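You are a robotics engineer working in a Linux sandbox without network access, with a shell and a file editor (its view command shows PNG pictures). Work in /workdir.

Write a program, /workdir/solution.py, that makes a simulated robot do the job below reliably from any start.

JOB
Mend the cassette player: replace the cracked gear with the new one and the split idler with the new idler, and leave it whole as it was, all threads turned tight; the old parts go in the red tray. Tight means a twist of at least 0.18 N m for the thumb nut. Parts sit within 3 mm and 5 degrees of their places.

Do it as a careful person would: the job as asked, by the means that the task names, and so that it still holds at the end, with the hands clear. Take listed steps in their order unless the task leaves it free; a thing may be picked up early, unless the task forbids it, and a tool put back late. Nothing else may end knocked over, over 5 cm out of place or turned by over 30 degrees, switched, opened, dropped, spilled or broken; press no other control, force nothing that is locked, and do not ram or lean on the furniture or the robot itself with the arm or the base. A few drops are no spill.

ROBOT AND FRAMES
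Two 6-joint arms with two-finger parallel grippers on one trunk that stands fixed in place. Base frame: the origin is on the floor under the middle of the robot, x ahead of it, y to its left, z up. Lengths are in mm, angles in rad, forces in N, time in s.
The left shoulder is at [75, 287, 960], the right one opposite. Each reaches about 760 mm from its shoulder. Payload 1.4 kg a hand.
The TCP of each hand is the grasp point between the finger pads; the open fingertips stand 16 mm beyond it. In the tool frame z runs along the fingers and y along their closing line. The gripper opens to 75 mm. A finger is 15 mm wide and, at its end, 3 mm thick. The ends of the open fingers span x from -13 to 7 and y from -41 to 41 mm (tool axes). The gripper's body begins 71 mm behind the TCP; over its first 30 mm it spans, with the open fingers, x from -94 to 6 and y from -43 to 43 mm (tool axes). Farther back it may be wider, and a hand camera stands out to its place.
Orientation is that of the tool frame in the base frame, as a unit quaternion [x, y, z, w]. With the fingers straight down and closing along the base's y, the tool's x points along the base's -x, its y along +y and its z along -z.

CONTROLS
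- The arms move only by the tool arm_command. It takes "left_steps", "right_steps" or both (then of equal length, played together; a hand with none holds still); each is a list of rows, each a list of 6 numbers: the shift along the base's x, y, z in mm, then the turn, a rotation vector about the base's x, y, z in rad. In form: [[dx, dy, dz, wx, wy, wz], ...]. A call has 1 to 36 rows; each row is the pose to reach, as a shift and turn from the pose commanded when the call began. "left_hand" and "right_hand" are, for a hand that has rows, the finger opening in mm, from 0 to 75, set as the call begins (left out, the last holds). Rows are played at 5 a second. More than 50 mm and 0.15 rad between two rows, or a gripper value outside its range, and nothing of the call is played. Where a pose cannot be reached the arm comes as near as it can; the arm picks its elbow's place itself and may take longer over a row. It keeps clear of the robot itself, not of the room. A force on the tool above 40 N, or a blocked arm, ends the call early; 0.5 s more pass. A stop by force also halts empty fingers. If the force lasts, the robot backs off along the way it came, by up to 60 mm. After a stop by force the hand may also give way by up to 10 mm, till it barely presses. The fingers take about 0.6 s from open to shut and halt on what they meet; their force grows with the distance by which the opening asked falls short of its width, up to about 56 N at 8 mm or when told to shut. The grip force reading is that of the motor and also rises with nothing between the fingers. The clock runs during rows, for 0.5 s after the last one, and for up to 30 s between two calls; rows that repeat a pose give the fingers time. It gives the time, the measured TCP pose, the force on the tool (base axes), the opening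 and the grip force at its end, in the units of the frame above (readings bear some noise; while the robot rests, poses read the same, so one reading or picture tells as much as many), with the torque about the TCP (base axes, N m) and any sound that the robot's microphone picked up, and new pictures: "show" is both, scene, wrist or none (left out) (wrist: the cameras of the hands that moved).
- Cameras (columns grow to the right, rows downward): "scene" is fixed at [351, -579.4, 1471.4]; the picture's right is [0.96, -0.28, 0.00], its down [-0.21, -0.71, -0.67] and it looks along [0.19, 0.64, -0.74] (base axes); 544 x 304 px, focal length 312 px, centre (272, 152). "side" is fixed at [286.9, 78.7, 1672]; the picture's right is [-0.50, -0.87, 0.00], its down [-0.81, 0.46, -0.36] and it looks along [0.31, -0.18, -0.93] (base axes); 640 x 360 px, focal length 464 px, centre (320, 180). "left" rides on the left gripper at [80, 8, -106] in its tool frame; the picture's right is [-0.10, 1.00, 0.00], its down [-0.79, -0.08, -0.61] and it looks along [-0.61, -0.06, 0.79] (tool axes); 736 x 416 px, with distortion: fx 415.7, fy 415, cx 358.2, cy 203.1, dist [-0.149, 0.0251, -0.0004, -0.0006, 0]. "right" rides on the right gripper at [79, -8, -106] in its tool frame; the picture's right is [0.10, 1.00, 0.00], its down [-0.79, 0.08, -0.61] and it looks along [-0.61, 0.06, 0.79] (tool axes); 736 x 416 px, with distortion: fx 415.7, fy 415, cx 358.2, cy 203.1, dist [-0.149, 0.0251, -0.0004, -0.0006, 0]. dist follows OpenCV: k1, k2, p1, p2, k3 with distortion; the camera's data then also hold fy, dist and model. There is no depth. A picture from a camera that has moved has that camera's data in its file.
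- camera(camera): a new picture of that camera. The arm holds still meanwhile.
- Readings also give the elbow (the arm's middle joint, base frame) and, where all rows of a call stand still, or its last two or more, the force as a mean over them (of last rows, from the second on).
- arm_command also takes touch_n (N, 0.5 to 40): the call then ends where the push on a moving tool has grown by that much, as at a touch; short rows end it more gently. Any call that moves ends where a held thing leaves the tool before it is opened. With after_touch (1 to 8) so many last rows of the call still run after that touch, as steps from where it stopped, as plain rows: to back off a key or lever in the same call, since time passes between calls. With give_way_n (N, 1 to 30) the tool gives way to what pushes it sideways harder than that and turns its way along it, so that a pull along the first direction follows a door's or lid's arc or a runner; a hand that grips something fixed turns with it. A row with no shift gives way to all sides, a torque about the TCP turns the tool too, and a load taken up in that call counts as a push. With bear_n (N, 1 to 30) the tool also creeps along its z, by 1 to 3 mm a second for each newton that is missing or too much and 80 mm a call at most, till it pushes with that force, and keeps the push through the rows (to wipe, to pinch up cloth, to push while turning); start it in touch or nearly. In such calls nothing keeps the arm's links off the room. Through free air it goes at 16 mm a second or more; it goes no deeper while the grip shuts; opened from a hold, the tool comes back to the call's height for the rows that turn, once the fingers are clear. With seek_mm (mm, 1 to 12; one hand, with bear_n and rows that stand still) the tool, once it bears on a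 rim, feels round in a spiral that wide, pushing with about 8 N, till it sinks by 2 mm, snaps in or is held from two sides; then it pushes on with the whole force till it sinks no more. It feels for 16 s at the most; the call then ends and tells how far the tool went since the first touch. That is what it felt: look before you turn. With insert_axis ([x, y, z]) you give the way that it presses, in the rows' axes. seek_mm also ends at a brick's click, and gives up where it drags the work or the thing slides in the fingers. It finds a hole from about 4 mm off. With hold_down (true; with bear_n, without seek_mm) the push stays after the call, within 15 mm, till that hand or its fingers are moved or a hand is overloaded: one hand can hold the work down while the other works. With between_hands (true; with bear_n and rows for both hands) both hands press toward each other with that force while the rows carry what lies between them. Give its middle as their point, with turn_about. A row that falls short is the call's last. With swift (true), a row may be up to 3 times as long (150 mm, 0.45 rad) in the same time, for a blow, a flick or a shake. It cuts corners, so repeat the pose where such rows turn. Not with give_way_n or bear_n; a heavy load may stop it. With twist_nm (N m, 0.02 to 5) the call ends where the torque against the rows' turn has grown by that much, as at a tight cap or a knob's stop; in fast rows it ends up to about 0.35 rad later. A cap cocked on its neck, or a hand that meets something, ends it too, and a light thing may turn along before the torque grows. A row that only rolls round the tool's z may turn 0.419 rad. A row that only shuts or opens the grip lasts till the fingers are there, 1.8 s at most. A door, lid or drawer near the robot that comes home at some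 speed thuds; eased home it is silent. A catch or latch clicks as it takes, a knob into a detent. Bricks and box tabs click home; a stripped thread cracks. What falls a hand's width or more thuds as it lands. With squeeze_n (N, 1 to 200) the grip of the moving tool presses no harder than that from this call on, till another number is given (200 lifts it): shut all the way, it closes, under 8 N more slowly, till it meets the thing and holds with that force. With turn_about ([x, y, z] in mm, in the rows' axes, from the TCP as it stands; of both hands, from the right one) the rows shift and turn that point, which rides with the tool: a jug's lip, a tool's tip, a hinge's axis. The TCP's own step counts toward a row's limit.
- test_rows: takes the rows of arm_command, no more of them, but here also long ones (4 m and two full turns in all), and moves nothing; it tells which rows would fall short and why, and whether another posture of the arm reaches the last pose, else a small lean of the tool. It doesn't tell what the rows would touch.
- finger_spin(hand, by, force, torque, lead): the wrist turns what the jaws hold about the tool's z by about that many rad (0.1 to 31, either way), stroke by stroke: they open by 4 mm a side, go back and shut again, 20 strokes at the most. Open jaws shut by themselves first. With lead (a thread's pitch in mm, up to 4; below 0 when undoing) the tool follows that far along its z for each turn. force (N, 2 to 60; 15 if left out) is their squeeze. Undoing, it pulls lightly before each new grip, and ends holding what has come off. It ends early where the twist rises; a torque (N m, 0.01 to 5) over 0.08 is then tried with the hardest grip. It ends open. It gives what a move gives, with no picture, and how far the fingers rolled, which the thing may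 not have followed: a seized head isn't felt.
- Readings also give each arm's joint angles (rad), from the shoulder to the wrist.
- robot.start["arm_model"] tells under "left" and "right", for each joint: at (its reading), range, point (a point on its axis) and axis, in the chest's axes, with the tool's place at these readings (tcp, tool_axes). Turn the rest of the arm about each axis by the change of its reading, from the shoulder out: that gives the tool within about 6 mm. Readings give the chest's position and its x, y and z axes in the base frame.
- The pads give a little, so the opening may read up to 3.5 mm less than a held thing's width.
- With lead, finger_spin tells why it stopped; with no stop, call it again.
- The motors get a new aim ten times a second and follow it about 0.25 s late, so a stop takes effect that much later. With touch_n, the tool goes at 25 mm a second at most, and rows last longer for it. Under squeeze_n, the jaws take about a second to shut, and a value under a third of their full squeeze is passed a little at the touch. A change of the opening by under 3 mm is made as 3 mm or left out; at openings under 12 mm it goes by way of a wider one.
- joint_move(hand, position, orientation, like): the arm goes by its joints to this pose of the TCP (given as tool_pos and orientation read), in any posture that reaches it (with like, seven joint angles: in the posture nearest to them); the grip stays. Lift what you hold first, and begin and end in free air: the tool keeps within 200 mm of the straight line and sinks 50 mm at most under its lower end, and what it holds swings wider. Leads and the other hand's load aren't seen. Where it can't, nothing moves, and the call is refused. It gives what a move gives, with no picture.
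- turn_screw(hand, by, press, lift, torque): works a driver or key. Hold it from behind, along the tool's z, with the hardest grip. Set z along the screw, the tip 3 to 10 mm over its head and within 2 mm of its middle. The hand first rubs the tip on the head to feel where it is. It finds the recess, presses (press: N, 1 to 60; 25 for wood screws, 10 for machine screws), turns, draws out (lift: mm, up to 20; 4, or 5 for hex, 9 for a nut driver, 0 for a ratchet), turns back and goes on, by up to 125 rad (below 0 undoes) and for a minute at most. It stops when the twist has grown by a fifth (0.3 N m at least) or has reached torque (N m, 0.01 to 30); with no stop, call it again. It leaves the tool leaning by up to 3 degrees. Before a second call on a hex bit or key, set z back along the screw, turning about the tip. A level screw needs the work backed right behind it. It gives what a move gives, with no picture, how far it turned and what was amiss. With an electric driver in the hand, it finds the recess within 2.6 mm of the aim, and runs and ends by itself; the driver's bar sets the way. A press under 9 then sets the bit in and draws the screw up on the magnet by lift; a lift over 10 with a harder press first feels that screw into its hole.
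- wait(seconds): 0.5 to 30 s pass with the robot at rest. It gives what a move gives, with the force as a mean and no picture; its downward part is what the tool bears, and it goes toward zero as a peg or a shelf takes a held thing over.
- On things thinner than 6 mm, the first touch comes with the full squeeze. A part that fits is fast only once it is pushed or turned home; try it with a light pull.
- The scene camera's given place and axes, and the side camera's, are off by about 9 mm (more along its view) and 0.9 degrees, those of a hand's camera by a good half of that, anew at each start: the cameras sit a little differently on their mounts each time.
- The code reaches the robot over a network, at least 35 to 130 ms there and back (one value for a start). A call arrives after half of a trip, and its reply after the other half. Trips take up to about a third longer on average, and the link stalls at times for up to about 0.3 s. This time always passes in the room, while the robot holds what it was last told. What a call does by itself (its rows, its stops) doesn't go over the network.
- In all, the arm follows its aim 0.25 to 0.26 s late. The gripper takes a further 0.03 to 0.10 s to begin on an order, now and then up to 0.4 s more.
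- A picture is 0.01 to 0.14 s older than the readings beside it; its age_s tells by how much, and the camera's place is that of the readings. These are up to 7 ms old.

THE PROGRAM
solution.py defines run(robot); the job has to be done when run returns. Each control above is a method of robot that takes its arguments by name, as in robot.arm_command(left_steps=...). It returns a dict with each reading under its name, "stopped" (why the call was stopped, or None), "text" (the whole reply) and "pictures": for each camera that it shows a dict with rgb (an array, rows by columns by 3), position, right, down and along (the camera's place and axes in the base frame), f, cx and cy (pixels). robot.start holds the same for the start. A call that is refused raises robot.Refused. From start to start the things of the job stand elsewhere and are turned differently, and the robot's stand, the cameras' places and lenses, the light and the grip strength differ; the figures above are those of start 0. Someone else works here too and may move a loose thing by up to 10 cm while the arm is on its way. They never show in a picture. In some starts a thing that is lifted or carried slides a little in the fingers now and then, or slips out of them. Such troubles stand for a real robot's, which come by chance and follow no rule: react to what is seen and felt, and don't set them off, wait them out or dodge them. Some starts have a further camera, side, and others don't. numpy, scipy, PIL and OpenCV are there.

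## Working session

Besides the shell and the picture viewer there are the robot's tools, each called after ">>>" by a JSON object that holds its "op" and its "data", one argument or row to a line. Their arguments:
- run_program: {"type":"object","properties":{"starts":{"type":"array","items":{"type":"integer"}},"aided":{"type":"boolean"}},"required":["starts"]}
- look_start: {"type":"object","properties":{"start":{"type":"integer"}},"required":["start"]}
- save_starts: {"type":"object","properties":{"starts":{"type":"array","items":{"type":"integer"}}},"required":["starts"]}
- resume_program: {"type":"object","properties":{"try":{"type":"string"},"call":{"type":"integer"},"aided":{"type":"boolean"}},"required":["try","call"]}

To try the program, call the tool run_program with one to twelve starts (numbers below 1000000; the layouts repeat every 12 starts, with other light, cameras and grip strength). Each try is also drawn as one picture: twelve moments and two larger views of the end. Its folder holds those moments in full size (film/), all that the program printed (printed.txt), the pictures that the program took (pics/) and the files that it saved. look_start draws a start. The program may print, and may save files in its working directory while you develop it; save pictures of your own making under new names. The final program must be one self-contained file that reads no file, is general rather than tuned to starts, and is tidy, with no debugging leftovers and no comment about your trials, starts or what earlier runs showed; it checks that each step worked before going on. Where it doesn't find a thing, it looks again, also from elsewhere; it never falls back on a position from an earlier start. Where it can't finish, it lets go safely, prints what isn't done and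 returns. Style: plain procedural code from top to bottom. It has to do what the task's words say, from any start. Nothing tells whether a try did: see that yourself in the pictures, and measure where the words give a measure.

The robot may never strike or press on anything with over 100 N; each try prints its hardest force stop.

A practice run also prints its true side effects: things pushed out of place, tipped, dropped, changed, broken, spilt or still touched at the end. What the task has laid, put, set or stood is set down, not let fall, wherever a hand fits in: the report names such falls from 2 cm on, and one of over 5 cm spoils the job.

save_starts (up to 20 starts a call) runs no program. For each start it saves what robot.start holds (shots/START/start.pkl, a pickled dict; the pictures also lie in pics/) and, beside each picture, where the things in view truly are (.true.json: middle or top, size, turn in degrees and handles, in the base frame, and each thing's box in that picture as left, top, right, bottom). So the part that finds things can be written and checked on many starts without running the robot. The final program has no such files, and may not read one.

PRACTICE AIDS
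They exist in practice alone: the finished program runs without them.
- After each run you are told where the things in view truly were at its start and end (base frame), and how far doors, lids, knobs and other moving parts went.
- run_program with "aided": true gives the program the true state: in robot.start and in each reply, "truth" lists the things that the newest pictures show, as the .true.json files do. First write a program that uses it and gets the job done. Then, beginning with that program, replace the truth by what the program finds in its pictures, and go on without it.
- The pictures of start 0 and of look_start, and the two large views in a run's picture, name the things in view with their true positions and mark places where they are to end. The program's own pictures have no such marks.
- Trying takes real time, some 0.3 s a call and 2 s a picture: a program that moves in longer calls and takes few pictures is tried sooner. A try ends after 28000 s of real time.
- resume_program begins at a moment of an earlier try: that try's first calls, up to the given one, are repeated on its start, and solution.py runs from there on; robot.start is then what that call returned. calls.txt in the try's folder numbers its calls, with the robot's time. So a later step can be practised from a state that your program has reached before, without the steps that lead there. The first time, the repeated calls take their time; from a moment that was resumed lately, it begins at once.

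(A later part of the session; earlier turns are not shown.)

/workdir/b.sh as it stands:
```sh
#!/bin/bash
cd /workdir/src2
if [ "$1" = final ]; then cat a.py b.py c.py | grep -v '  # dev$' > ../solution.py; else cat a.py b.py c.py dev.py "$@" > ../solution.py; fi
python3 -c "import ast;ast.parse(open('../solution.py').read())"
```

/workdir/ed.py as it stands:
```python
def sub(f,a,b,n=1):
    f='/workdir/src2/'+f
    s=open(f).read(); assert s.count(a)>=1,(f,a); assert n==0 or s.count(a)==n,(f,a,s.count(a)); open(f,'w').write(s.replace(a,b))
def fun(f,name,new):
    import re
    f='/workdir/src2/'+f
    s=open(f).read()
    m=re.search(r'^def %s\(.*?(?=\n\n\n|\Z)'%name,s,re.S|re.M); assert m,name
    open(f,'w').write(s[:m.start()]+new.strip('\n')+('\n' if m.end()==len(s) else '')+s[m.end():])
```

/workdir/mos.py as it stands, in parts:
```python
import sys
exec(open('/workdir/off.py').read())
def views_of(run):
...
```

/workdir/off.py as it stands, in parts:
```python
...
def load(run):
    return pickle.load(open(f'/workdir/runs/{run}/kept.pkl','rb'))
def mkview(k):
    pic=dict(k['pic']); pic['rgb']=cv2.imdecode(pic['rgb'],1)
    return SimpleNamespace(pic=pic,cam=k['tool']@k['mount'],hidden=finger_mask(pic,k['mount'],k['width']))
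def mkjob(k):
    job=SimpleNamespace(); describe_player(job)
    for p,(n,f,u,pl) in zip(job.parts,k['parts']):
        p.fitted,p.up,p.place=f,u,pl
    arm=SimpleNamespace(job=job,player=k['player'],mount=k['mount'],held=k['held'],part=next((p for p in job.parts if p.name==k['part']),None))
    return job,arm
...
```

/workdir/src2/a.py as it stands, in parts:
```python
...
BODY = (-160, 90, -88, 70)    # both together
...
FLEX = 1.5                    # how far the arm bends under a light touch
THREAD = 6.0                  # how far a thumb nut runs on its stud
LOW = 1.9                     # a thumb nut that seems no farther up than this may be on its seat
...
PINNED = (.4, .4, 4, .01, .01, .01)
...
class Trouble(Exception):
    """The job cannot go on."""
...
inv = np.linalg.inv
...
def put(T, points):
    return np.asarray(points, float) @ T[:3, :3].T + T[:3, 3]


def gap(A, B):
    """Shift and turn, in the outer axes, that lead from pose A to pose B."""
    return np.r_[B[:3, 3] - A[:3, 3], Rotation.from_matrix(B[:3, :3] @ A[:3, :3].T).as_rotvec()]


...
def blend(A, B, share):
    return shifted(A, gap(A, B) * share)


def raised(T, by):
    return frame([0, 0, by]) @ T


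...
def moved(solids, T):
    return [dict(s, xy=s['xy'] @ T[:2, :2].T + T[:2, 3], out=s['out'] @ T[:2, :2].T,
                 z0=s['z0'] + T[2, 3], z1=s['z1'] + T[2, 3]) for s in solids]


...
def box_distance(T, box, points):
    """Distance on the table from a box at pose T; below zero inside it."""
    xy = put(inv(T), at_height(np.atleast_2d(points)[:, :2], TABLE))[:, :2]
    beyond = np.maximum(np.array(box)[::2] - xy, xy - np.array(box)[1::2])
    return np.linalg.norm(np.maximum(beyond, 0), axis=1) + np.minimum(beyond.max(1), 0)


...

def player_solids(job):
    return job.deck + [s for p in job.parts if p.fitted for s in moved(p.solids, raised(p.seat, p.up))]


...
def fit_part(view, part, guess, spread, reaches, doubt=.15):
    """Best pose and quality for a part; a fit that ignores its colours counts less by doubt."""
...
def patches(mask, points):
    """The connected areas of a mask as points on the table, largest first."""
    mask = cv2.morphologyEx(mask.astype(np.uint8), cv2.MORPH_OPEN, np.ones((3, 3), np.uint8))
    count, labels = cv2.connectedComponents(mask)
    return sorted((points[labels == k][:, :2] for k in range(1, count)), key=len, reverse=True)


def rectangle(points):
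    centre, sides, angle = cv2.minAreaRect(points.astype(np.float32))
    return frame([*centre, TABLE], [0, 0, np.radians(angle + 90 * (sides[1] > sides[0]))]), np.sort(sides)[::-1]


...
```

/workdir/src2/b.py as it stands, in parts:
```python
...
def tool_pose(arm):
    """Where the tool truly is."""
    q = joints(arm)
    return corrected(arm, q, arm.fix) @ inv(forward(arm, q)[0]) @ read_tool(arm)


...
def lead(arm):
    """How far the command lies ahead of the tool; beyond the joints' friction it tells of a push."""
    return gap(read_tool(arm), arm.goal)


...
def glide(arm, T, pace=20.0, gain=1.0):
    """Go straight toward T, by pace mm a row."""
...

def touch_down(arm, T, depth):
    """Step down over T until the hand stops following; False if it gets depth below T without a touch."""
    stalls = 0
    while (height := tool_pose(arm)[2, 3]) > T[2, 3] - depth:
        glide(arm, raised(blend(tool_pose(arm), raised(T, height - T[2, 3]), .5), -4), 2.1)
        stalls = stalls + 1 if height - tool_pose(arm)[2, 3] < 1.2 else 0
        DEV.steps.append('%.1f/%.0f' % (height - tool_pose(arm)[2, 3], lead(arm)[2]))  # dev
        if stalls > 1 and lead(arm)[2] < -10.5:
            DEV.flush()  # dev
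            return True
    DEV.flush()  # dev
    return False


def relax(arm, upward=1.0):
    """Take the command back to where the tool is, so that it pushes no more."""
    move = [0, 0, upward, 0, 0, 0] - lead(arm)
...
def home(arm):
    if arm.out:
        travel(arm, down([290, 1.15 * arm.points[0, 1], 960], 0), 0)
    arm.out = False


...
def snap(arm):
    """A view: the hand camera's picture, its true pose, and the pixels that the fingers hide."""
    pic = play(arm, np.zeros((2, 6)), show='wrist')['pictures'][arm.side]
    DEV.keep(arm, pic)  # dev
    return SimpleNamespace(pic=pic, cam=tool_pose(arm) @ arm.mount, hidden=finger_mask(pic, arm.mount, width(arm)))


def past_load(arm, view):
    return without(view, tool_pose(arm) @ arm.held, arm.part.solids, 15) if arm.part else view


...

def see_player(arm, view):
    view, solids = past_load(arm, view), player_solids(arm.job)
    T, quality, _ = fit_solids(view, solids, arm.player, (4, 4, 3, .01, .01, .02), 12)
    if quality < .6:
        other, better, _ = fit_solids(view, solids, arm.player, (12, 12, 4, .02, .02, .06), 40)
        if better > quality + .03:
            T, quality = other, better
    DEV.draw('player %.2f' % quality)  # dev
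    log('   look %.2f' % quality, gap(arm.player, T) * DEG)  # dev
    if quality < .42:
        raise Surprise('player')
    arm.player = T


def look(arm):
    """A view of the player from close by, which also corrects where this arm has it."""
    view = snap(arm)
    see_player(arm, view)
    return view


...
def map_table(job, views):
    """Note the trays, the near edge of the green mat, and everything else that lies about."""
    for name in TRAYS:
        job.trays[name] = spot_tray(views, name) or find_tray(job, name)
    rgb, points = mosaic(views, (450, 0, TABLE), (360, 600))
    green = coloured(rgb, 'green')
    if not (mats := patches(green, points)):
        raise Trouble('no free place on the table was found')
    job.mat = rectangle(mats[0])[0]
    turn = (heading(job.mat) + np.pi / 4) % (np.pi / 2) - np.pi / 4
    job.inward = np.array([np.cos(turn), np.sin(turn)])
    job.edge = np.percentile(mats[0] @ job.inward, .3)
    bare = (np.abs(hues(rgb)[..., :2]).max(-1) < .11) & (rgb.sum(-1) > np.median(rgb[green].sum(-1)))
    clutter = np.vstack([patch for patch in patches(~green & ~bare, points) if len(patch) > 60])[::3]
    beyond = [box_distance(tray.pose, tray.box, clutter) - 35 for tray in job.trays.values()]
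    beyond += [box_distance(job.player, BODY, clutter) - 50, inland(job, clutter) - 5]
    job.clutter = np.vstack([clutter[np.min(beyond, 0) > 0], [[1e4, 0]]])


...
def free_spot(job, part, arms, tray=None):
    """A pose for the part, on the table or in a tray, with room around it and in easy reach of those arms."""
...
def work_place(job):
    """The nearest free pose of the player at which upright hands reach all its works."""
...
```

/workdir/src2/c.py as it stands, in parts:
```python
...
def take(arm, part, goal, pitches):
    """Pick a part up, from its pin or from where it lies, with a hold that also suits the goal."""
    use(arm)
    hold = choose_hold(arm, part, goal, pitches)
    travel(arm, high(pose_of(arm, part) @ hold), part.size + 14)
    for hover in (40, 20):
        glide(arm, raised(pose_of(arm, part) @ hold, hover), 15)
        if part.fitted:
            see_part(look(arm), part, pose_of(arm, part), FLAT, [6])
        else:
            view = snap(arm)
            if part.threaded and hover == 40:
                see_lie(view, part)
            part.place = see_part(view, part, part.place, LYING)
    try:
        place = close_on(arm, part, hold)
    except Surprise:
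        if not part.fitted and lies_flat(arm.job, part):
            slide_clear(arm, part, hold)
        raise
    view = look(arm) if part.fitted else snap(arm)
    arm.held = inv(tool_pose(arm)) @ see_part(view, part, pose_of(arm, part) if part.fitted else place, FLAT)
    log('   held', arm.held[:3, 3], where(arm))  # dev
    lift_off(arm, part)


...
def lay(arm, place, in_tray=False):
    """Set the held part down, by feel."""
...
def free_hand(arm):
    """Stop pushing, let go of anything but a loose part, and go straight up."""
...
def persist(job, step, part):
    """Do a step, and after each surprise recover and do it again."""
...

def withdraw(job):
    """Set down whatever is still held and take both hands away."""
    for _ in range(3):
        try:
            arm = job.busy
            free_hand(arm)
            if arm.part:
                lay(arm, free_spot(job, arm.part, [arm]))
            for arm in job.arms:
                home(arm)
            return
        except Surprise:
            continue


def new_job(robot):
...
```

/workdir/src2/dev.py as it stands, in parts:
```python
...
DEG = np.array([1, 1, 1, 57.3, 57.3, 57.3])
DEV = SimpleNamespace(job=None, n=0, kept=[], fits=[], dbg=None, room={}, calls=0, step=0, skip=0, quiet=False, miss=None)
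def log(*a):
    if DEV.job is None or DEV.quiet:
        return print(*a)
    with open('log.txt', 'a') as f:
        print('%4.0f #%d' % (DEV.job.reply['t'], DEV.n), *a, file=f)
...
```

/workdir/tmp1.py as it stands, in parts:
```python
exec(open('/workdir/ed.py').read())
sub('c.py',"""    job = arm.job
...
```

```bash
cd /workdir; awk 'NR>1000{d=$2-p; printf "%s ", sprintf("%.1f",d)} {p=$2}' runs/048_start103/calls.txt | fold -w 200 | head -14; echo; ls runs/048_start103/pics | tail -50 | grep png | tr '\n' ' '; tail -3 runs/048_start103/calls.txt
```

```text
1.0 1.0 1.1 1.0 1.2 1.0 1.0 1.0 1.0 1.0 1.0 1.0 1.0 1.0 0.9 1.0 1.0 1.0 1.0 1.2 1.0 1.0 1.0 1.1 1.0 1.2 1.0 1.0 1.0 1.0 1.0 1.3 1.0 1.0 1.0 1.3 1.0 0.9 1.1 1.0 1.0 1.0 1.0 0.8 2.6 3.0 2.6 1.0 1.2 0.8 
0.8 0.8 0.8 1.0 0.8 1.0 1.2 1.0 1.0 1.0 0.9 1.3 1.0 1.0 1.0 1.2 1.0 1.0 1.0 1.0 1.2 1.0 1.2 1.0 0.9 1.0 1.0 1.2 1.1 1.2 1.0 1.0 1.2 1.0 1.0 1.0 1.1 1.0 1.0 1.2 1.0 1.1 1.1 1.2 1.0 1.0 1.0 1.0 1.0 1.0 
1.1 1.0 1.0 1.1 1.0 1.0 1.4 1.0 1.0 1.0 1.0 1.0 0.8 2.4 2.9 2.4 1.0 0.8 0.8 0.8 0.9 0.8 0.8 0.8 1.1 0.9 1.0 1.0 1.2 1.2 1.1 1.0 1.0 1.1 1.0 1.1 1.0 1.0 1.0 1.0 1.0 1.0 1.0 1.0 1.0 1.0 1.0 1.0 1.0 1.0 
1.0 1.1 1.0 1.0 1.3 1.0 1.0 1.0 1.0 1.0 1.2 1.0 1.0 1.0 1.0 1.0 1.0 1.0 1.1 1.0 1.0 1.0 1.0 1.0 1.0 1.0 1.0 1.2 1.2 1.1 1.0 1.0 1.0 1.0 1.1 1.0 1.1 1.0 1.0 1.0 1.0 1.0 1.0 1.0 1.0 1.0 1.0 1.0 1.0 1.0 
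0.9 1.0 1.0 1.0 1.2 1.1 1.0 1.0 1.0 1.0 1.1 0.9 1.1 1.0 1.0 1.0 1.0 1.0 1.1 1.0 1.0 1.0 1.0 1.0 1.0 1.0 1.0 1.0 1.0 1.1 1.0 1.0 1.0 1.0 1.0 1.0 1.0 1.0 1.0 1.0 1.0 1.0 1.1 1.0 1.0 1.0 1.1 1.0 1.0 1.0 
1.1 1.1 1.0 1.1 1.0 1.0 1.0 1.0 1.2 1.0 1.0 1.0 1.0 1.0 1.0 1.0 1.0 1.0 1.0 1.0 1.2 1.0 1.0 1.0 1.0 1.0 1.0 1.0 1.0 1.0 1.0 1.1 1.0 1.0 1.0 1.0 1.0 1.0 1.0 1.0 1.0 1.0 1.0 1.0 1.0 1.0 1.0 1.0 1.0 1.0 
1.0 1.2 1.0 1.0 1.0 1.0 1.0 1.0 1.0 1.0 1.0 1.0 1.1 1.2 1.0 1.0 1.0 1.0 1.0 1.0 1.0 1.0 1.0 1.0 1.0 1.0 1.0 1.0 1.0 1.0 1.0 1.0 1.0 1.0 1.0 1.0 1.0 1.0 1.0 1.0 1.0 1.1 1.0 1.0 1.0 1.0 0.9 1.0 0.8 0.8 
2.0 3.4 3.0 1.0 1.0 0.8 0.8 0.8 0.8 0.8 0.8 1.0 1.0 1.0 1.0 1.0 1.2 1.0 1.0 1.0 1.0 1.0 1.1 1.0 1.2 1.0 1.0 0.9 1.0 1.0 1.0 1.0 1.0 1.0 1.0 1.0 1.0 1.0 1.3 1.0 1.0 1.1 1.0 1.0 1.0 1.1 1.0 1.0 1.0 1.0 
1.0 1.0 1.0 1.0 1.0 1.0 1.0 1.3 1.0 0.9 1.0 1.0 1.0 1.0 1.0 1.0 1.0 1.2 1.0 1.0 1.0 1.0 1.0 1.0 1.0 1.0 1.0 1.0 1.0 1.0 1.0 1.0 1.2 1.0 1.0 1.0 1.1 1.0 1.0 1.0 1.0 1.0 1.0 1.0 1.0 1.0 1.0 1.0 1.0 1.0 
1.0 1.0 1.0 1.0 1.0 1.0 1.0 1.0 1.0 1.0 1.1 1.2 0.8 1.7 1.4 1.0 1.3 0.9 0.9 0.8 0.8 0.7 0.8 1.2 1.0 1.2 1.0 1.0 1.3 1.1 0.9 1.2 1.0 1.1 1.2 1.0 1.3 1.0 1.0 1.2 0.9 1.1 1.2 1.0 1.0 1.0 1.2 1.0 1.0 1.2 
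1.0 1.0 1.0 1.2 1.0 1.0 1.2 1.0 1.0 1.2 1.0 1.0 1.0 1.0 1.0 1.0 1.0 1.0 1.0 1.0 1.0 1.0 1.0 1.2 1.0 1.0 1.0 1.0 1.0 1.0 1.0 1.0 1.2 1.0 1.0 1.0 1.0 1.0 1.0 1.0 1.0 1.0 1.0 1.0 1.3 1.0 1.0 1.0 1.0 1.0 
1.0 1.0 1.0 1.0 1.0 1.0 1.0 1.0 1.0 1.0 1.0 1.0 1.0 1.0 1.0 1.0 1.0 1.0 1.0 1.0 1.0 1.0 1.0 1.0 1.0 1.0 1.0 1.0 1.0 1.0 1.0 1.0 0.9 1.4 1.0 1.0 1.0 1.0 1.0 1.1 1.0 1.0 1.0 1.0 1.0 1.0 1.0 1.0 1.0 1.1 
1.1 1.0 1.0 1.0 1.0 1.0 1.0 1.0 1.0 1.0 1.2 1.0 1.0 1.0 1.0 1.0 1.0 1.0 1.0 1.0 1.0 1.0 1.0 1.0 1.0 1.4 1.0 1.0 1.0 1.0 1.0 1.0 1.0 1.0 1.0 1.0 1.0 1.0 1.1 1.0 1.0 1.1 1.0 1.0 1.0 1.1 1.0 1.0 1.0 1.0 
1.0 1.0 1.0 0.9 1.0 1.0 1.0 1.0 1.1 1.0 1.0 1.0 1.0 0.9 1.0 1.0 1.1 1.0 1.0 1.1 1.0 0.9 1.0 1.0 1.1 0.9 1.0 1.1 1.0 1.0 1.1 1.0 1.0 1.0 1.0 1.0 1.0 0.9 1.0 1.0 1.0 1.0 1.2 0.7 0.8 1.8 1.4 1.0 1.3 1.0 

772_left.png 779_left.png 785_left.png 792_left.png 800_left.png 810_left.png 820_left.png 831_left.png 839_left.png 847_left.png 856_left.png 867_left.png 874_left.png 885_left.png 892_left.png 899_left.png 906_left.png 914_left.png 927_left.png 935_left.png 948_left.png 951_left.png 953_left.png 962_left.png 967_left.png 3706 4027.8 s arm_command
3707 4028.8 s arm_command
3708 4030.2 s arm_command
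```

```bash
cd /workdir; cat > uptest.py <<'E'
import sys,re
exec(open('/workdir/off.py').read())
DEV.best=lambda name: DEV.fits.clear()
def test(run, variant):
    kept=load(run)
    out=[]; state={}
    for i,k in enumerate(kept):
        job,arm=mkjob(k)
        if k['player'] is None or k['part'] or not k['truth'] or k['width']<38 or k['width']>44: continue
        tip=put(inv(k['player'])@k['tool'],[0,0,16])
        nut=[n for n in job.nuts if n.fitted and np.hypot(*(tip[:2]-n.seat[:2,3]))<8 and tip[2]<100]
        if not nut: continue
        nut=nut[0]
        key=(nut.name, k['side'])
        if key not in state or k['t']-state[key][2]>60: state[key]=[k['player'],nut.up,k['t']]
        arm.player,nut.up,_=state[key]
        view=mkview(k)
        if variant:
            keep=nut.solids; nut.solids=[dict(s,tint=None) for s in keep]
        try: see_player(arm,view)
        except Surprise: pass
        if variant: nut.solids=keep
        seat=arm.player@nut.seat
        T,q=fit_part(view,nut,raised(seat,nut.up),PINNED,(6,14))
        x,y,up=(inv(seat)@T)[:3,3]
        state[key]=[arm.player,np.clip(up,0,THREAD),k['t']]
        c=[t for t in k['truth'] if t['name']=='thumb nut']
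        if not c: continue
        t=min(c,key=lambda t:np.linalg.norm(np.array(t['centre'])-seat[:3,3]))
        if np.linalg.norm(np.array(t['centre'])[:2]-seat[:2,3])>45: continue
        out.append((up,t['centre'][2]-808.3,q,np.hypot(x,y)))
    return np.array(out)
for run in sys.argv[1:]:
    for v in (0,1):
        o=test(run,v)
        if not len(o): print(run,'none'); continue
        e=o[:,0]-o[:,1]
        print(run,v,len(o),'err mean %.2f sd %.2f min %.1f max %.1f'%(e.mean(),e.std(),e.min(),e.max()),'q min %.2f'%o[:,2].min(),'xy max %.2f'%o[:,3].max())
E
for d in runs/03[0-6]_start*; do if [ -f $d/kept.pkl ] && grep -q "TRUE" $d/log.txt; then echo -n "$(basename $d) "; fi; done; echo; python3 uptest.py 049_start103
```

```text
030_start12 030_start13 030_start14 030_start15 030_start16 030_start17 030_start18 030_start19 030_start20 030_start21 030_start22 030_start23 
049_start103 0 93 err mean -1.28 sd 5.43 min -6.0 max 40.1 q min 0.08 xy max 0.85
049_start103 1 93 err mean 0.36 sd 5.07 min -1.2 max 40.0 q min 0.06 xy max 0.92
```

```bash
cd /workdir; sed -i "s/e=o\[:,0\]-o\[:,1\]/o=o[o[:,2]>.5]; e=o[:,0]-o[:,1]/" uptest.py; nproc; for r in 049_start103 030_start12 030_start13 030_start15 030_start16 030_start18 030_start19 030_start21 030_start22; do python3 uptest.py $r & done; wait
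```

```text
2
030_start21 0 3 err mean 0.82 sd 0.58 min 0.2 max 1.6 q min 0.76 xy max 0.49
030_start21 1 3 err mean 0.83 sd 0.65 min 0.4 max 1.8 q min 0.77 xy max 0.64
030_start12 0 14 err mean -0.15 sd 0.34 min -0.6 max 0.5 q min 0.80 xy max 0.14
030_start12 1 14 err mean 0.06 sd 0.29 min -0.4 max 0.5 q min 0.81 xy max 0.17
030_start19 0 54 err mean -0.30 sd 0.64 min -1.4 max 0.8 q min 0.60 xy max 0.59
030_start19 1 54 err mean -0.20 sd 0.46 min -1.1 max 0.8 q min 0.59 xy max 0.65
030_start22 0 54 err mean -0.43 sd 0.90 min -2.3 max 1.1 q min 0.71 xy max 0.82
030_start22 1 54 err mean -0.30 sd 0.71 min -2.1 max 1.2 q min 0.70 xy max 1.03
030_start18 0 54 err mean -0.40 sd 0.62 min -1.4 max 0.9 q min 0.60 xy max 0.58
030_start18 1 54 err mean -0.14 sd 0.49 min -1.2 max 1.0 q min 0.60 xy max 0.79
030_start16 0 54 err mean -0.28 sd 0.87 min -1.9 max 1.2 q min 0.75 xy max 0.50
030_start16 1 54 err mean -0.19 sd 0.67 min -1.6 max 1.1 q min 0.75 xy max 0.69
030_start15 0 54 err mean -0.09 sd 0.75 min -1.6 max 1.2 q min 0.76 xy max 0.31
030_start15 1 54 err mean -0.10 sd 0.53 min -1.3 max 1.0 q min 0.76 xy max 0.35
030_start13 0 54 err mean -0.81 sd 0.58 min -2.1 max 0.2 q min 0.73 xy max 0.66
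030_start13 1 54 err mean -0.81 sd 0.53 min -2.0 max 0.3 q min 0.72 xy max 0.68
049_start103 0 91 err mean -2.01 sd 2.02 min -6.0 max 0.9 q min 0.76 xy max 0.85
049_start103 1 91 err mean -0.37 sd 0.40 min -1.2 max 1.0 q min 0.75 xy max 0.92
```

```bash
cd /workdir; cat > e50.py <<'E'
exec(open('/workdir/ed.py').read())
fun('a.py','player_solids','''def player_solids(job, doubted=None):
    """The player and the parts that are fitted to it; a doubted part only hides things."""
    return job.deck + [dict(s, tint=None) if p is doubted else s
                       for p in job.parts if p.fitted for s in moved(p.solids, raised(p.seat, p.up))]
''')
sub('b.py','''def see_player(arm, view):
    view, solids = past_load(arm, view), player_solids(arm.job)''','''def see_player(arm, view, doubted=None):
    view, solids = past_load(arm, view), player_solids(arm.job, doubted)''',1)
sub('b.py','''    view = look(arm)
    seat = arm.player @ part.seat
''','''    view = snap(arm)
    see_player(arm, view, part)
    seat = arm.player @ part.seat
''',1)
fun('b.py','touch_down','''def touch_down(arm, T, depth):
    """Step down over T until the hand stops following; False if it gets depth below T without a touch."""
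    stalls = 0
    for _ in range(25):
        height = tool_pose(arm)[2, 3]
        if height <= T[2, 3] - depth:
            DEV.flush()  # dev
            return False
        glide(arm, raised(blend(tool_pose(arm), raised(T, height - T[2, 3]), .5), -4), 2.1)
        stalls = stalls + 1 if height - tool_pose(arm)[2, 3] < 1.2 else 0
        DEV.steps.append('%.1f/%.0f' % (height - tool_pose(arm)[2, 3], lead(arm)[2]))  # dev
        if stalls > 1 and lead(arm)[2] < -10.5:
            break
    DEV.flush()  # dev
    return True
''')
sub('b.py','''    if not (mats := patches(green, points)):
        raise Trouble('no free place on the table was found')
    job.mat = rectangle(mats[0])[0]
''','''    pieces = [p for p in patches(green, points) if len(p) > 150 and box_distance(job.player, BODY, p).min() < 50]
    if not pieces:
        raise Trouble('no free place on the table was found')
    mat = np.vstack(pieces)
    job.mat = rectangle(mat)[0]
    log('mat', [len(p) for p in pieces], rectangle(mat)[1], job.mat[:2, 3])  # dev
''',1)
sub('b.py','np.percentile(mats[0] @ job.inward, .3)','np.percentile(mat @ job.inward, .3)',1)
fun('c.py','withdraw','''def withdraw(job):
    """Set down whatever is still held and take both hands away."""
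    for attempt in range(8):
        try:
            arm = job.busy
            free_hand(arm)
            if arm.part and attempt < 5:
                lay(arm, free_spot(job, arm.part, [arm]))
            for arm in job.arms:
                home(arm)
            return
        except Surprise:
            continue
''')
E
python3 e50.py; grep -n "while " src2/[abc].py
cat > src2/x_prep.py <<'E'


def _run(robot):
    job = new_job(robot)
    try:
        persist(job, prepare, None)
    except Trouble as t:
        print('TROUBLE', t)
        return
    robot, job.robot = job.robot, None
    pickle.dump((job, 1, DEV.calls, DEV.n), open('ck1.pkl', 'wb'))
    job.robot = robot
    T = work_place(job)
    log('RESULT edge %.0f turn %.1f' % (job.edge, np.degrees(np.arctan2(*job.inward[::-1]))), 'move', (gap(job.player, T) * DEG)[[0, 1, 5]])
E
./b.sh x_prep.py; grep -n "TRUE" -m1 runs/030_start12/log.txt | cut -c1-50; du -sh runs; df -h /workdir | tail -1
```

```text
src2/a.py:305:    while True:
73: 127 #55    undo rise 0.4 tip [64.3 -2.3 69.4] 
11G	runs
/dev/vda        252G   12G   70G  15% /
```

>>> {"op": "run_program", "data": {
  "starts": [103,205,206,207,208,209,210,211,212,213,214,215],
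  "aided": true
}}

```text
start 103: the program ran to its end; ended at 76 s after 46 calls; force stops 0; side effects: none; picture: runs/050_start103/film.png
truly, at the start (base frame, mm): cassette player middle [487.0, 50.0, 776.0], turned -96.0 degrees; gear middle [410.0, 265.0, 748.0], turned -90.0 degrees; idler middle [491.0, 288.0, 748.0], turned -20.0 degrees; reel wheel middle [492.0, 14.0, 782.0], turned -96.0 degrees; bridge bar middle [492.0, 14.0, 797.0], turned -96.0 degrees; thumb nut middle [499.0, 79.0, 808.0], turned -96.0 degrees; thumb nut middle [485.0, -51.0, 808.0], turned -96.0 degrees; cracked gear middle [473.0, 40.0, 777.0], turned -96.0 degrees; split idler middle [510.0, -9.0, 777.0], turned -96.0 degrees; deck scrap top [496.0, -219.0, 744.0], turned -95.0 degrees; blue tray middle [475.0, 285.0, 746.0], turned -90.0 degrees; red tray middle [496.0, -219.0, 752.0], turned -95.0 degrees
truly, at the end (base frame, mm): cassette player middle [487.0, 50.0, 776.0], turned -96.0 degrees; gear middle [410.0, 265.0, 748.0], turned -90.0 degrees; idler middle [491.0, 288.0, 748.0], turned -20.0 degrees; reel wheel middle [492.0, 14.0, 782.0], turned -96.0 degrees; bridge bar middle [492.0, 14.0, 797.0], turned -96.0 degrees; thumb nut middle [499.0, 79.0, 808.0], turned -96.0 degrees; thumb nut middle [485.0, -51.0, 808.0], turned -96.0 degrees; cracked gear middle [473.0, 40.0, 777.0], turned -96.0 degrees; split idler middle [510.0, -9.0, 777.0], turned -96.0 degrees; deck scrap top [496.0, -219.0, 744.0], turned -95.0 degrees; blue tray middle [475.0, 285.0, 746.0], turned -90.0 degrees; orange t-shirt middle [591.0, 533.0, 781.0], its own corners (two of the hem, then the upper outer ends) [[590.0, 522.0, 783.0], [598.0, 526.0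, 745.0], [610.0, 593.0, 745.0], [648.0, 490.0, 745.0]], the middle of its top edge [652.0, 538.0, 746.0], 17% lying open; red tray middle [496.0, -219.0, 752.0], turned -95.0 degrees; teal tray middle [600.0, 540.0, 746.0], turned -90.0 degrees; yellow tub middle [610.0, -492.0, 762.0], turned -90.0 degrees

start 205: the program ran to its end; ended at 76 s after 46 calls; force stops 0; side effects: none; picture: runs/050_start205/film.png
truly, at the start (base frame, mm): cassette player middle [538.0, -99.0, 776.0], turned -146.0 degrees; gear middle [410.0, 154.0, 748.0], turned -90.0 degrees; idler middle [533.0, 231.0, 748.0], turned -61.0 degrees; reel wheel middle [515.0, -127.0, 782.0], turned -146.0 degrees; bridge bar middle [515.0, -127.0, 797.0], turned -146.0 degrees; thumb nut middle [568.0, -90.0, 808.0], turned -146.0 degrees; thumb nut middle [461.0, -163.0, 808.0], turned -146.0 degrees; cracked gear middle [522.0, -95.0, 777.0], turned -146.0 degrees; split idler middle [509.0, -155.0, 777.0], turned -146.0 degrees; deck scrap top [471.0, -333.0, 744.0], turned -100.0 degrees; red tray middle [471.0, -333.0, 752.0], turned -100.0 degrees; blue tray middle [475.0, 174.0, 746.0], turned -90.0 degrees
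truly, at the end (base frame, mm): cassette player middle [538.0, -99.0, 776.0], turned -146.0 degrees; gear middle [410.0, 154.0, 748.0], turned -90.0 degrees; idler middle [533.0, 231.0, 748.0], turned -61.0 degrees; reel wheel middle [515.0, -127.0, 782.0], turned -146.0 degrees; bridge bar middle [515.0, -127.0, 797.0], turned -146.0 degrees; thumb nut middle [568.0, -90.0, 808.0], turned -146.0 degrees; thumb nut middle [461.0, -163.0, 808.0], turned -146.0 degrees; cracked gear middle [522.0, -95.0, 777.0], turned -146.0 degrees; split idler middle [509.0, -155.0, 777.0], turned -146.0 degrees; deck scrap top [471.0, -333.0, 744.0], turned -100.0 degrees; orange t-shirt middle [591.0, 433.0, 781.0], its own corners (two of the hem, then the upper outer ends) [[590.0, 422.0, 783.0], [598.0, 426.0, 745.0], [610.0, 493.0, 745.0], [648.0, 390.0, 745.0]], the middle of its top edge [652.0, 438.0, 746.0], 17% lying open; red tray middle [471.0, -333.0, 752.0], turned -100.0 degrees; teal tray middle [600.0, 440.0, 746.0], turned -90.0 degrees; blue tray middle [475.0, 174.0, 746.0], turned -90.0 degrees

start 206: the program ran to its end; ended at 76 s after 46 calls; force stops 0; side effects: none; picture: runs/050_start206/film.png
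truly, at the start (base frame, mm): cassette player middle [473.0, -35.0, 776.0], turned -70.0 degrees; gear middle [460.0, 215.0, 748.0], turned -90.0 degrees; idler middle [572.0, 262.0, 748.0], turned 106.0 degrees; reel wheel middle [493.0, -65.0, 782.0], turned -70.0 degrees; bridge bar middle [493.0, -65.0, 797.0], turned -70.0 degrees; thumb nut middle [471.0, -4.0, 808.0], turned -70.0 degrees; thumb nut middle [516.0, -126.0, 808.0], turned -70.0 degrees; cracked gear middle [464.0, -50.0, 777.0], turned -70.0 degrees; split idler middle [519.0, -77.0, 777.0], turned -70.0 degrees; deck scrap top [531.0, -281.0, 744.0], turned -86.0 degrees; red tray middle [531.0, -281.0, 752.0], turned -86.0 degrees; blue tray middle [525.0, 235.0, 746.0], turned -90.0 degrees
truly, at the end (base frame, mm): cassette player middle [473.0, -35.0, 776.0], turned -70.0 degrees; gear middle [460.0, 215.0, 748.0], turned -90.0 degrees; idler middle [572.0, 262.0, 748.0], turned 106.0 degrees; reel wheel middle [493.0, -65.0, 782.0], turned -70.0 degrees; bridge bar middle [493.0, -65.0, 797.0], turned -70.0 degrees; thumb nut middle [471.0, -4.0, 808.0], turned -70.0 degrees; thumb nut middle [516.0, -126.0, 808.0], turned -70.0 degrees; cracked gear middle [464.0, -50.0, 777.0], turned -70.0 degrees; split idler middle [519.0, -77.0, 777.0], turned -70.0 degrees; deck scrap top [531.0, -281.0, 744.0], turned -86.0 degrees; blue tray middle [525.0, 235.0, 746.0], turned -90.0 degrees; orange t-shirt middle [641.0, 483.0, 781.0], its own corners (two of the hem, then the upper outer ends) [[640.0, 472.0, 783.0], [648.0, 476.0, 745.0], [660.0, 543.0, 745.0], [698.0, 440.0, 745.0]], the middle of its top edge [702.0, 488.0, 746.0], 17% lying open; red tray middle [531.0, -281.0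, 752.0], turned -86.0 degrees; teal tray middle [650.0, 490.0, 746.0], turned -90.0 degrees

start 207: the program ran to its end; ended at 75 s after 46 calls; force stops 0; side effects: none; picture: runs/050_start207/film.png
truly, at the start (base frame, mm): cassette player middle [474.0, -36.0, 776.0], turned -75.0 degrees; gear middle [294.0, 203.0, 748.0], turned -85.0 degrees; idler middle [408.0, 216.0, 748.0], turned -136.0 degrees; reel wheel middle [492.0, -68.0, 782.0], turned -75.0 degrees; bridge bar middle [492.0, -68.0, 797.0], turned -75.0 degrees; thumb nut middle [475.0, -5.0, 808.0], turned -75.0 degrees; thumb nut middle [508.0, -131.0, 808.0], turned -75.0 degrees; cracked gear middle [464.0, -50.0, 777.0], turned -75.0 degrees; split idler middle [517.0, -83.0, 777.0], turned -75.0 degrees; deck scrap top [383.0, -267.0, 744.0], turned -93.0 degrees; red tray middle [383.0, -267.0, 752.0], turned -93.0 degrees; blue tray middle [357.0, 228.0, 746.0], turned -85.0 degrees; yellow tub middle [510.0, -542.0, 762.0], turned -90.0 degrees
truly, at the end (base frame, mm): cassette player middle [474.0, -36.0, 776.0], turned -75.0 degrees; gear middle [294.0, 203.0, 748.0], turned -85.0 degrees; idler middle [408.0, 216.0, 748.0], turned -136.0 degrees; reel wheel middle [492.0, -68.0, 782.0], turned -75.0 degrees; bridge bar middle [492.0, -68.0, 797.0], turned -75.0 degrees; thumb nut middle [475.0, -5.0, 808.0], turned -75.0 degrees; thumb nut middle [508.0, -131.0, 808.0], turned -75.0 degrees; cracked gear middle [464.0, -50.0, 777.0], turned -75.0 degrees; split idler middle [517.0, -83.0, 777.0], turned -75.0 degrees; deck scrap top [383.0, -267.0, 744.0], turned -93.0 degrees; red tray middle [383.0, -267.0, 752.0], turned -93.0 degrees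; orange t-shirt middle [491.0, 483.0, 781.0], its own corners (two of the hem, then the upper outer ends) [[490.0, 472.0, 783.0], [498.0, 476.0, 745.0], [510.0, 543.0, 745.0], [548.0, 441.0, 745.0]], the middle of its top edge [552.0, 488.0, 746.0], 17% lying open; blue tray middle [357.0, 228.0, 746.0], turned -85.0 degrees; teal tray middle [500.0, 490.0, 746.0], turned -90.0 degrees; yellow tub middle [510.0, -542.0, 762.0], turned -90.0 degrees

start 208: the program ran to its end; ended at 79 s after 46 calls; force stops 0; side effects: none; picture: runs/050_start208/film.png
truly, at the start (base frame, mm): cassette player middle [485.0, -110.0, 776.0], turned -93.0 degrees; gear middle [499.0, 153.0, 748.0], turned -86.0 degrees; idler middle [545.0, 233.0, 748.0], turned 56.0 degrees; reel wheel middle [492.0, -146.0, 782.0], turned -93.0 degrees; bridge bar middle [492.0, -146.0, 797.0], turned -93.0 degrees; thumb nut middle [496.0, -81.0, 808.0], turned -93.0 degrees; thumb nut middle [488.0, -211.0, 808.0], turned -93.0 degrees; cracked gear middle [472.0, -121.0, 777.0], turned -93.0 degrees; split idler middle [511.0, -168.0, 777.0], turned -93.0 degrees; deck scrap top [572.0, -328.0, 744.0], turned -86.0 degrees; red tray middle [572.0, -328.0, 752.0], turned -86.0 degrees; blue tray middle [563.0, 177.0, 746.0], turned -86.0 degrees
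truly, at the end (base frame, mm): cassette player middle [485.0, -110.0, 776.0], turned -93.0 degrees; gear middle [499.0, 153.0, 748.0], turned -86.0 degrees; idler middle [545.0, 233.0, 748.0], turned 56.0 degrees; reel wheel middle [492.0, -146.0, 782.0], turned -93.0 degrees; bridge bar middle [492.0, -146.0, 797.0], turned -93.0 degrees; thumb nut middle [496.0, -81.0, 808.0], turned -93.0 degrees; thumb nut middle [488.0, -211.0, 808.0], turned -93.0 degrees; cracked gear middle [472.0, -121.0, 777.0], turned -93.0 degrees; split idler middle [511.0, -168.0, 777.0], turned -93.0 degrees; deck scrap top [572.0, -328.0, 744.0], turned -86.0 degrees; blue tray middle [563.0, 177.0, 746.0], turned -86.0 degrees; orange t-shirt middle [691.0, 433.0, 781.0], its own corners (two of the hem, then the upper outer ends) [[690.0, 422.0, 783.0], [698.0, 426.0, 745.0], [710.0, 492.0, 745.0], [748.0, 390.0, 745.0]], the middle of its top edge [752.0, 438.0, 746.0], 17% lying open; red tray middle [572.0, -328.0, 752.0], turned -86.0 degrees; teal tray middle [700.0, 440.0, 746.0], turned -90.0 degrees

start 209: the program ran to its end; ended at 77 s after 46 calls; force stops 0; side effects: none; picture: runs/050_start209/film.png
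truly, at the start (base frame, mm): cassette player middle [474.0, -84.0, 776.0], turned -98.0 degrees; gear middle [412.0, 168.0, 748.0], turned -100.0 degrees; idler middle [470.0, 125.0, 748.0], turned -23.0 degrees; reel wheel middle [478.0, -120.0, 782.0], turned -98.0 degrees; bridge bar middle [478.0, -120.0, 797.0], turned -98.0 degrees; thumb nut middle [487.0, -56.0, 808.0], turned -98.0 degrees; thumb nut middle [469.0, -184.0, 808.0], turned -98.0 degrees; cracked gear middle [460.0, -93.0, 777.0], turned -98.0 degrees; split idler middle [495.0, -143.0, 777.0], turned -98.0 degrees; deck scrap top [544.0, -317.0, 744.0], turned -96.0 degrees; red tray middle [544.0, -317.0, 752.0], turned -96.0 degrees; blue tray middle [480.0, 177.0, 746.0], turned -100.0 degrees
truly, at the end (base frame, mm): cassette player middle [474.0, -84.0, 776.0], turned -98.0 degrees; gear middle [412.0, 168.0, 748.0], turned -100.0 degrees; idler middle [470.0, 125.0, 748.0], turned -23.0 degrees; reel wheel middle [478.0, -120.0, 782.0], turned -98.0 degrees; bridge bar middle [478.0, -120.0, 797.0], turned -98.0 degrees; thumb nut middle [487.0, -56.0, 808.0], turned -98.0 degrees; thumb nut middle [469.0, -184.0, 808.0], turned -98.0 degrees; cracked gear middle [460.0, -93.0, 777.0], turned -98.0 degrees; split idler middle [495.0, -143.0, 777.0], turned -98.0 degrees; deck scrap top [544.0, -317.0, 744.0], turned -96.0 degrees; orange t-shirt middle [641.0, 433.0, 781.0], its own corners (two of the hem, then the upper outer ends) [[640.0, 422.0, 783.0], [648.0, 426.0, 745.0], [660.0, 493.0, 745.0], [698.0, 390.0, 745.0]], the middle of its top edge [702.0, 438.0, 746.0], 17% lying open; blue tray middle [480.0, 177.0, 746.0], turned -100.0 degrees; teal tray middle [650.0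, 440.0, 746.0], turned -90.0 degrees; red tray middle [544.0, -317.0, 752.0], turned -96.0 degrees

start 210: the program ran to its end; ended at 78 s after 46 calls; force stops 0; side effects: none; picture: runs/050_start210/film.png
truly, at the start (base frame, mm): cassette player middle [524.0, 76.0, 776.0], turned -53.0 degrees; gear middle [460.0, 315.0, 748.0], turned -90.0 degrees; idler middle [470.0, 384.0, 748.0], turned 94.0 degrees; reel wheel middle [552.0, 53.0, 782.0], turned -53.0 degrees; bridge bar middle [552.0, 53.0, 797.0], turned -53.0 degrees; thumb nut middle [513.0, 105.0, 808.0], turned -53.0 degrees; thumb nut middle [591.0, 1.0, 808.0], turned -53.0 degrees; cracked gear middle [520.0, 59.0, 777.0], turned -53.0 degrees; split idler middle [581.0, 49.0, 777.0], turned -53.0 degrees; deck scrap top [534.0, -183.0, 744.0], turned -85.0 degrees; red tray middle [534.0, -183.0, 752.0], turned -85.0 degrees; blue tray middle [525.0, 335.0, 746.0], turned -90.0 degrees
truly, at the end (base frame, mm): cassette player middle [524.0, 76.0, 776.0], turned -53.0 degrees; gear middle [460.0, 315.0, 748.0], turned -90.0 degrees; idler middle [470.0, 384.0, 748.0], turned 94.0 degrees; reel wheel middle [552.0, 53.0, 782.0], turned -53.0 degrees; bridge bar middle [552.0, 53.0, 797.0], turned -53.0 degrees; thumb nut middle [513.0, 105.0, 808.0], turned -53.0 degrees; thumb nut middle [591.0, 1.0, 808.0], turned -53.0 degrees; cracked gear middle [520.0, 59.0, 777.0], turned -53.0 degrees; split idler middle [581.0, 49.0, 777.0], turned -53.0 degrees; deck scrap top [534.0, -183.0, 744.0], turned -85.0 degrees; blue tray middle [525.0, 335.0, 746.0], turned -90.0 degrees; red tray middle [534.0, -183.0, 752.0], turned -85.0 degrees; orange t-shirt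 middle [641.0, 583.0, 781.0], its own corners (two of the hem, then the upper outer ends) [[640.0, 573.0, 783.0], [647.0, 576.0, 745.0], [660.0, 643.0, 745.0], [698.0, 541.0, 745.0]], the middle of its top edge [702.0, 588.0, 746.0], 17% lying open; teal tray middle [650.0, 590.0, 746.0], turned -90.0 degrees; yellow tub middle [660.0, -442.0, 762.0], turned -90.0 degrees

start 211: the program ran to its end; ended at 76 s after 46 calls; force stops 0; side effects: none; picture: runs/050_start211/film.png
truly, at the start (base frame, mm): cassette player middle [487.0, 50.0, 776.0], turned -96.0 degrees; gear middle [410.0, 265.0, 748.0], turned -90.0 degrees; idler middle [491.0, 288.0, 748.0], turned -20.0 degrees; reel wheel middle [492.0, 14.0, 782.0], turned -96.0 degrees; bridge bar middle [492.0, 14.0, 797.0], turned -96.0 degrees; thumb nut middle [499.0, 79.0, 808.0], turned -96.0 degrees; thumb nut middle [485.0, -51.0, 808.0], turned -96.0 degrees; cracked gear middle [473.0, 40.0, 777.0], turned -96.0 degrees; split idler middle [510.0, -9.0, 777.0], turned -96.0 degrees; deck scrap top [496.0, -219.0, 744.0], turned -95.0 degrees; red tray middle [496.0, -219.0, 752.0], turned -95.0 degrees; blue tray middle [475.0, 285.0, 746.0], turned -90.0 degrees
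truly, at the end (base frame, mm): cassette player middle [487.0, 50.0, 776.0], turned -96.0 degrees; gear middle [410.0, 265.0, 748.0], turned -90.0 degrees; idler middle [491.0, 288.0, 748.0], turned -20.0 degrees; reel wheel middle [492.0, 14.0, 782.0], turned -96.0 degrees; bridge bar middle [492.0, 14.0, 797.0], turned -96.0 degrees; thumb nut middle [499.0, 79.0, 808.0], turned -96.0 degrees; thumb nut middle [485.0, -51.0, 808.0], turned -96.0 degrees; cracked gear middle [473.0, 40.0, 777.0], turned -96.0 degrees; split idler middle [510.0, -9.0, 777.0], turned -96.0 degrees; deck scrap top [496.0, -219.0, 744.0], turned -95.0 degrees; blue tray middle [475.0, 285.0, 746.0], turned -90.0 degrees; orange t-shirt middle [591.0, 533.0, 781.0], its own corners (two of the hem, then the upper outer ends) [[590.0, 522.0, 783.0], [598.0, 526.0, 745.0], [610.0, 593.0, 745.0], [648.0, 490.0, 745.0]], the middle of its top edge [652.0, 538.0, 746.0], 17% lying open; red tray middle [496.0, -219.0, 752.0], turned -95.0 degrees; teal tray middle [600.0, 540.0, 746.0], turned -90.0 degrees; yellow tub middle [610.0, -492.0, 762.0], turned -90.0 degrees

start 212: the program ran to its end; ended at 76 s after 46 calls; force stops 0; side effects: none; picture: runs/050_start212/film.png
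truly, at the start (base frame, mm): cassette player middle [491.0, 78.0, 776.0], turned -66.0 degrees; gear middle [360.0, 315.0, 748.0], turned -90.0 degrees; idler middle [396.0, 384.0, 748.0], turned -34.0 degrees; reel wheel middle [513.0, 50.0, 782.0], turned -66.0 degrees; bridge bar middle [513.0, 50.0, 797.0], turned -66.0 degrees; thumb nut middle [487.0, 109.0, 808.0], turned -66.0 degrees; thumb nut middle [540.0, -9.0, 808.0], turned -66.0 degrees; cracked gear middle [483.0, 63.0, 777.0], turned -66.0 degrees; split idler middle [540.0, 40.0, 777.0], turned -66.0 degrees; deck scrap top [421.0, -158.0, 744.0], turned -84.0 degrees; red tray middle [421.0, -158.0, 752.0], turned -84.0 degrees; blue tray middle [425.0, 335.0, 746.0], turned -90.0 degrees
truly, at the end (base frame, mm): cassette player middle [491.0, 78.0, 776.0], turned -66.0 degrees; gear middle [360.0, 315.0, 748.0], turned -90.0 degrees; idler middle [396.0, 384.0, 748.0], turned -34.0 degrees; reel wheel middle [513.0, 50.0, 782.0], turned -66.0 degrees; bridge bar middle [513.0, 50.0, 797.0], turned -66.0 degrees; thumb nut middle [487.0, 109.0, 808.0], turned -66.0 degrees; thumb nut middle [540.0, -9.0, 808.0], turned -66.0 degrees; cracked gear middle [483.0, 63.0, 777.0], turned -66.0 degrees; split idler middle [540.0, 40.0, 777.0], turned -66.0 degrees; deck scrap top [421.0, -158.0, 744.0], turned -84.0 degrees; blue tray middle [425.0, 335.0, 746.0], turned -90.0 degrees; red tray middle [421.0, -158.0, 752.0], turned -84.0 degrees; orange t-shirt middle [541.0, 583.0, 781.0], its own corners (two of the hem, then the upper outer ends) [[540.0, 572.0, 783.0], [548.0, 576.0, 745.0], [560.0, 643.0, 745.0], [598.0, 540.0, 745.0]], the middle of its top edge [602.0, 588.0, 746.0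], 17% lying open; yellow tub middle [560.0, -442.0, 762.0], turned -90.0 degrees; teal tray middle [550.0, 590.0, 746.0], turned -90.0 degrees

start 213: the program ran to its end; ended at 184 s after 101 calls; force stops 0; side effects: none; picture: runs/050_start213/film.png
truly, at the start (base frame, mm): cassette player middle [514.0, -93.0, 776.0], turned -106.0 degrees; gear middle [510.0, 165.0, 748.0], turned -90.0 degrees; idler middle [529.0, 235.0, 748.0], turned 130.0 degrees; reel wheel middle [513.0, -129.0, 782.0], turned -106.0 degrees; bridge bar middle [513.0, -129.0, 797.0], turned -106.0 degrees; thumb nut middle [530.0, -66.0, 808.0], turned -106.0 degrees; thumb nut middle [495.0, -191.0, 808.0], turned -106.0 degrees; cracked gear middle [498.0, -100.0, 777.0], turned -106.0 degrees; split idler middle [527.0, -154.0, 777.0], turned -106.0 degrees; deck scrap top [604.0, -331.0, 744.0], turned -79.0 degrees; blue tray middle [575.0, 185.0, 746.0], turned -90.0 degrees; red tray middle [604.0, -331.0, 752.0], turned -79.0 degrees
truly, at the end (base frame, mm): cassette player middle [514.0, -93.0, 776.0], turned -106.0 degrees; gear middle [510.0, 165.0, 748.0], turned -90.0 degrees; idler middle [529.0, 235.0, 748.0], turned 130.0 degrees; reel wheel middle [513.0, -129.0, 782.0], turned -106.0 degrees; bridge bar middle [513.0, -129.0, 797.0], turned -106.0 degrees; thumb nut middle [530.0, -66.0, 808.0], turned -106.0 degrees; thumb nut middle [495.0, -191.0, 808.0], turned -106.0 degrees; cracked gear middle [498.0, -100.0, 777.0], turned -106.0 degrees; split idler middle [527.0, -154.0, 777.0], turned -106.0 degrees; deck scrap top [604.0, -331.0, 744.0], turned -79.0 degrees; red tray middle [604.0, -331.0, 752.0], turned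 -79.0 degrees; blue tray middle [575.0, 185.0, 746.0], turned -90.0 degrees; orange t-shirt middle [691.0, 433.0, 781.0], its own corners (two of the hem, then the upper outer ends) [[690.0, 422.0, 783.0], [698.0, 426.0, 745.0], [710.0, 492.0, 745.0], [748.0, 390.0, 745.0]], the middle of its top edge [752.0, 438.0, 746.0], 17% lying open; leaflet middle [894.0, -126.0, 873.0], turned -91.0 degrees; teal tray middle [700.0, 440.0, 746.0], turned -90.0 degrees
TROUBLE the new idler was not found

start 214: the program ran to its end; ended at 76 s after 46 calls; force stops 0; side effects: none; picture: runs/050_start214/film.png
truly, at the start (base frame, mm): cassette player middle [461.0, -96.0, 776.0], turned -94.0 degrees; gear middle [457.0, 150.0, 748.0], turned -88.0 degrees; idler middle [558.0, 154.0, 748.0], turned -137.0 degrees; reel wheel middle [468.0, -131.0, 782.0], turned -94.0 degrees; bridge bar middle [468.0, -131.0, 797.0], turned -94.0 degrees; thumb nut middle [472.0, -66.0, 808.0], turned -94.0 degrees; thumb nut middle [463.0, -196.0, 808.0], turned -94.0 degrees; cracked gear middle [447.0, -106.0, 777.0], turned -94.0 degrees; split idler middle [487.0, -153.0, 777.0], turned -94.0 degrees; deck scrap top [526.0, -333.0, 744.0], turned -93.0 degrees; red tray middle [526.0, -333.0, 752.0], turned -93.0 degrees; blue tray middle [521.0, 173.0, 746.0], turned -88.0 degrees
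truly, at the end (base frame, mm): cassette player middle [461.0, -96.0, 776.0], turned -94.0 degrees; gear middle [457.0, 150.0, 748.0], turned -88.0 degrees; idler middle [558.0, 154.0, 748.0], turned -137.0 degrees; reel wheel middle [468.0, -131.0, 782.0], turned -94.0 degrees; bridge bar middle [468.0, -131.0, 797.0], turned -94.0 degrees; thumb nut middle [472.0, -66.0, 808.0], turned -94.0 degrees; thumb nut middle [463.0, -196.0, 808.0], turned -94.0 degrees; cracked gear middle [447.0, -106.0, 777.0], turned -94.0 degrees; split idler middle [487.0, -153.0, 777.0], turned -94.0 degrees; deck scrap top [526.0, -333.0, 744.0], turned -93.0 degrees; red tray middle [526.0, -333.0, 752.0], turned -93.0 degrees; orange t-shirt middle [641.0, 433.0, 781.0], its own corners (two of the hem, then the upper outer ends) [[640.0, 422.0, 783.0], [648.0, 426.0, 745.0], [660.0, 493.0, 745.0], [698.0, 390.0, 745.0]], the middle of its top edge [702.0, 438.0, 746.0], 17% lying open; blue tray middle [521.0, 173.0, 746.0], turned -88.0 degrees; teal tray middle [650.0, 440.0, 746.0], turned -90.0 degrees

start 215: the program ran to its end; ended at 76 s after 46 calls; force stops 0; side effects: none; picture: runs/050_start215/film.png
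truly, at the start (base frame, mm): cassette player middle [464.0, -104.0, 776.0], turned -88.0 degrees; gear middle [410.0, 160.0, 748.0], turned -96.0 degrees; idler middle [529.0, 191.0, 748.0], turned 59.0 degrees; reel wheel middle [474.0, -138.0, 782.0], turned -88.0 degrees; bridge bar middle [474.0, -138.0, 797.0], turned -88.0 degrees; thumb nut middle [471.0, -73.0, 808.0], turned -88.0 degrees; thumb nut middle [477.0, -203.0, 808.0], turned -88.0 degrees; cracked gear middle [451.0, -115.0, 777.0], turned -88.0 degrees; split idler middle [495.0, -158.0, 777.0], turned -88.0 degrees; deck scrap top [475.0, -325.0, 744.0], turned -90.0 degrees; blue tray middle [476.0, 174.0, 746.0], turned -96.0 degrees; red tray middle [475.0, -325.0, 752.0], turned -90.0 degrees
truly, at the end (base frame, mm): cassette player middle [464.0, -104.0, 776.0], turned -88.0 degrees; gear middle [410.0, 160.0, 748.0], turned -96.0 degrees; idler middle [529.0, 191.0, 748.0], turned 59.0 degrees; reel wheel middle [474.0, -138.0, 782.0], turned -88.0 degrees; bridge bar middle [474.0, -138.0, 797.0], turned -88.0 degrees; thumb nut middle [471.0, -73.0, 808.0], turned -88.0 degrees; thumb nut middle [477.0, -203.0, 808.0], turned -88.0 degrees; cracked gear middle [451.0, -115.0, 777.0], turned -88.0 degrees; split idler middle [495.0, -158.0, 777.0], turned -88.0 degrees; deck scrap top [475.0, -325.0, 744.0], turned -90.0 degrees; orange t-shirt middle [591.0, 433.0, 781.0], its own corners (two of the hem, then the upper outer ends) [[590.0, 422.0, 783.0], [598.0, 426.0, 745.0], [610.0, 493.0, 745.0], [648.0, 390.0, 745.0]], the middle of its top edge [652.0, 438.0, 746.0], 17% lying open; red tray middle [475.0, -325.0, 752.0], turned -90.0 degrees; blue tray middle [476.0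, 174.0, 746.0], turned -96.0 degrees; teal tray middle [600.0, 440.0, 746.0], turned -90.0 degrees
```

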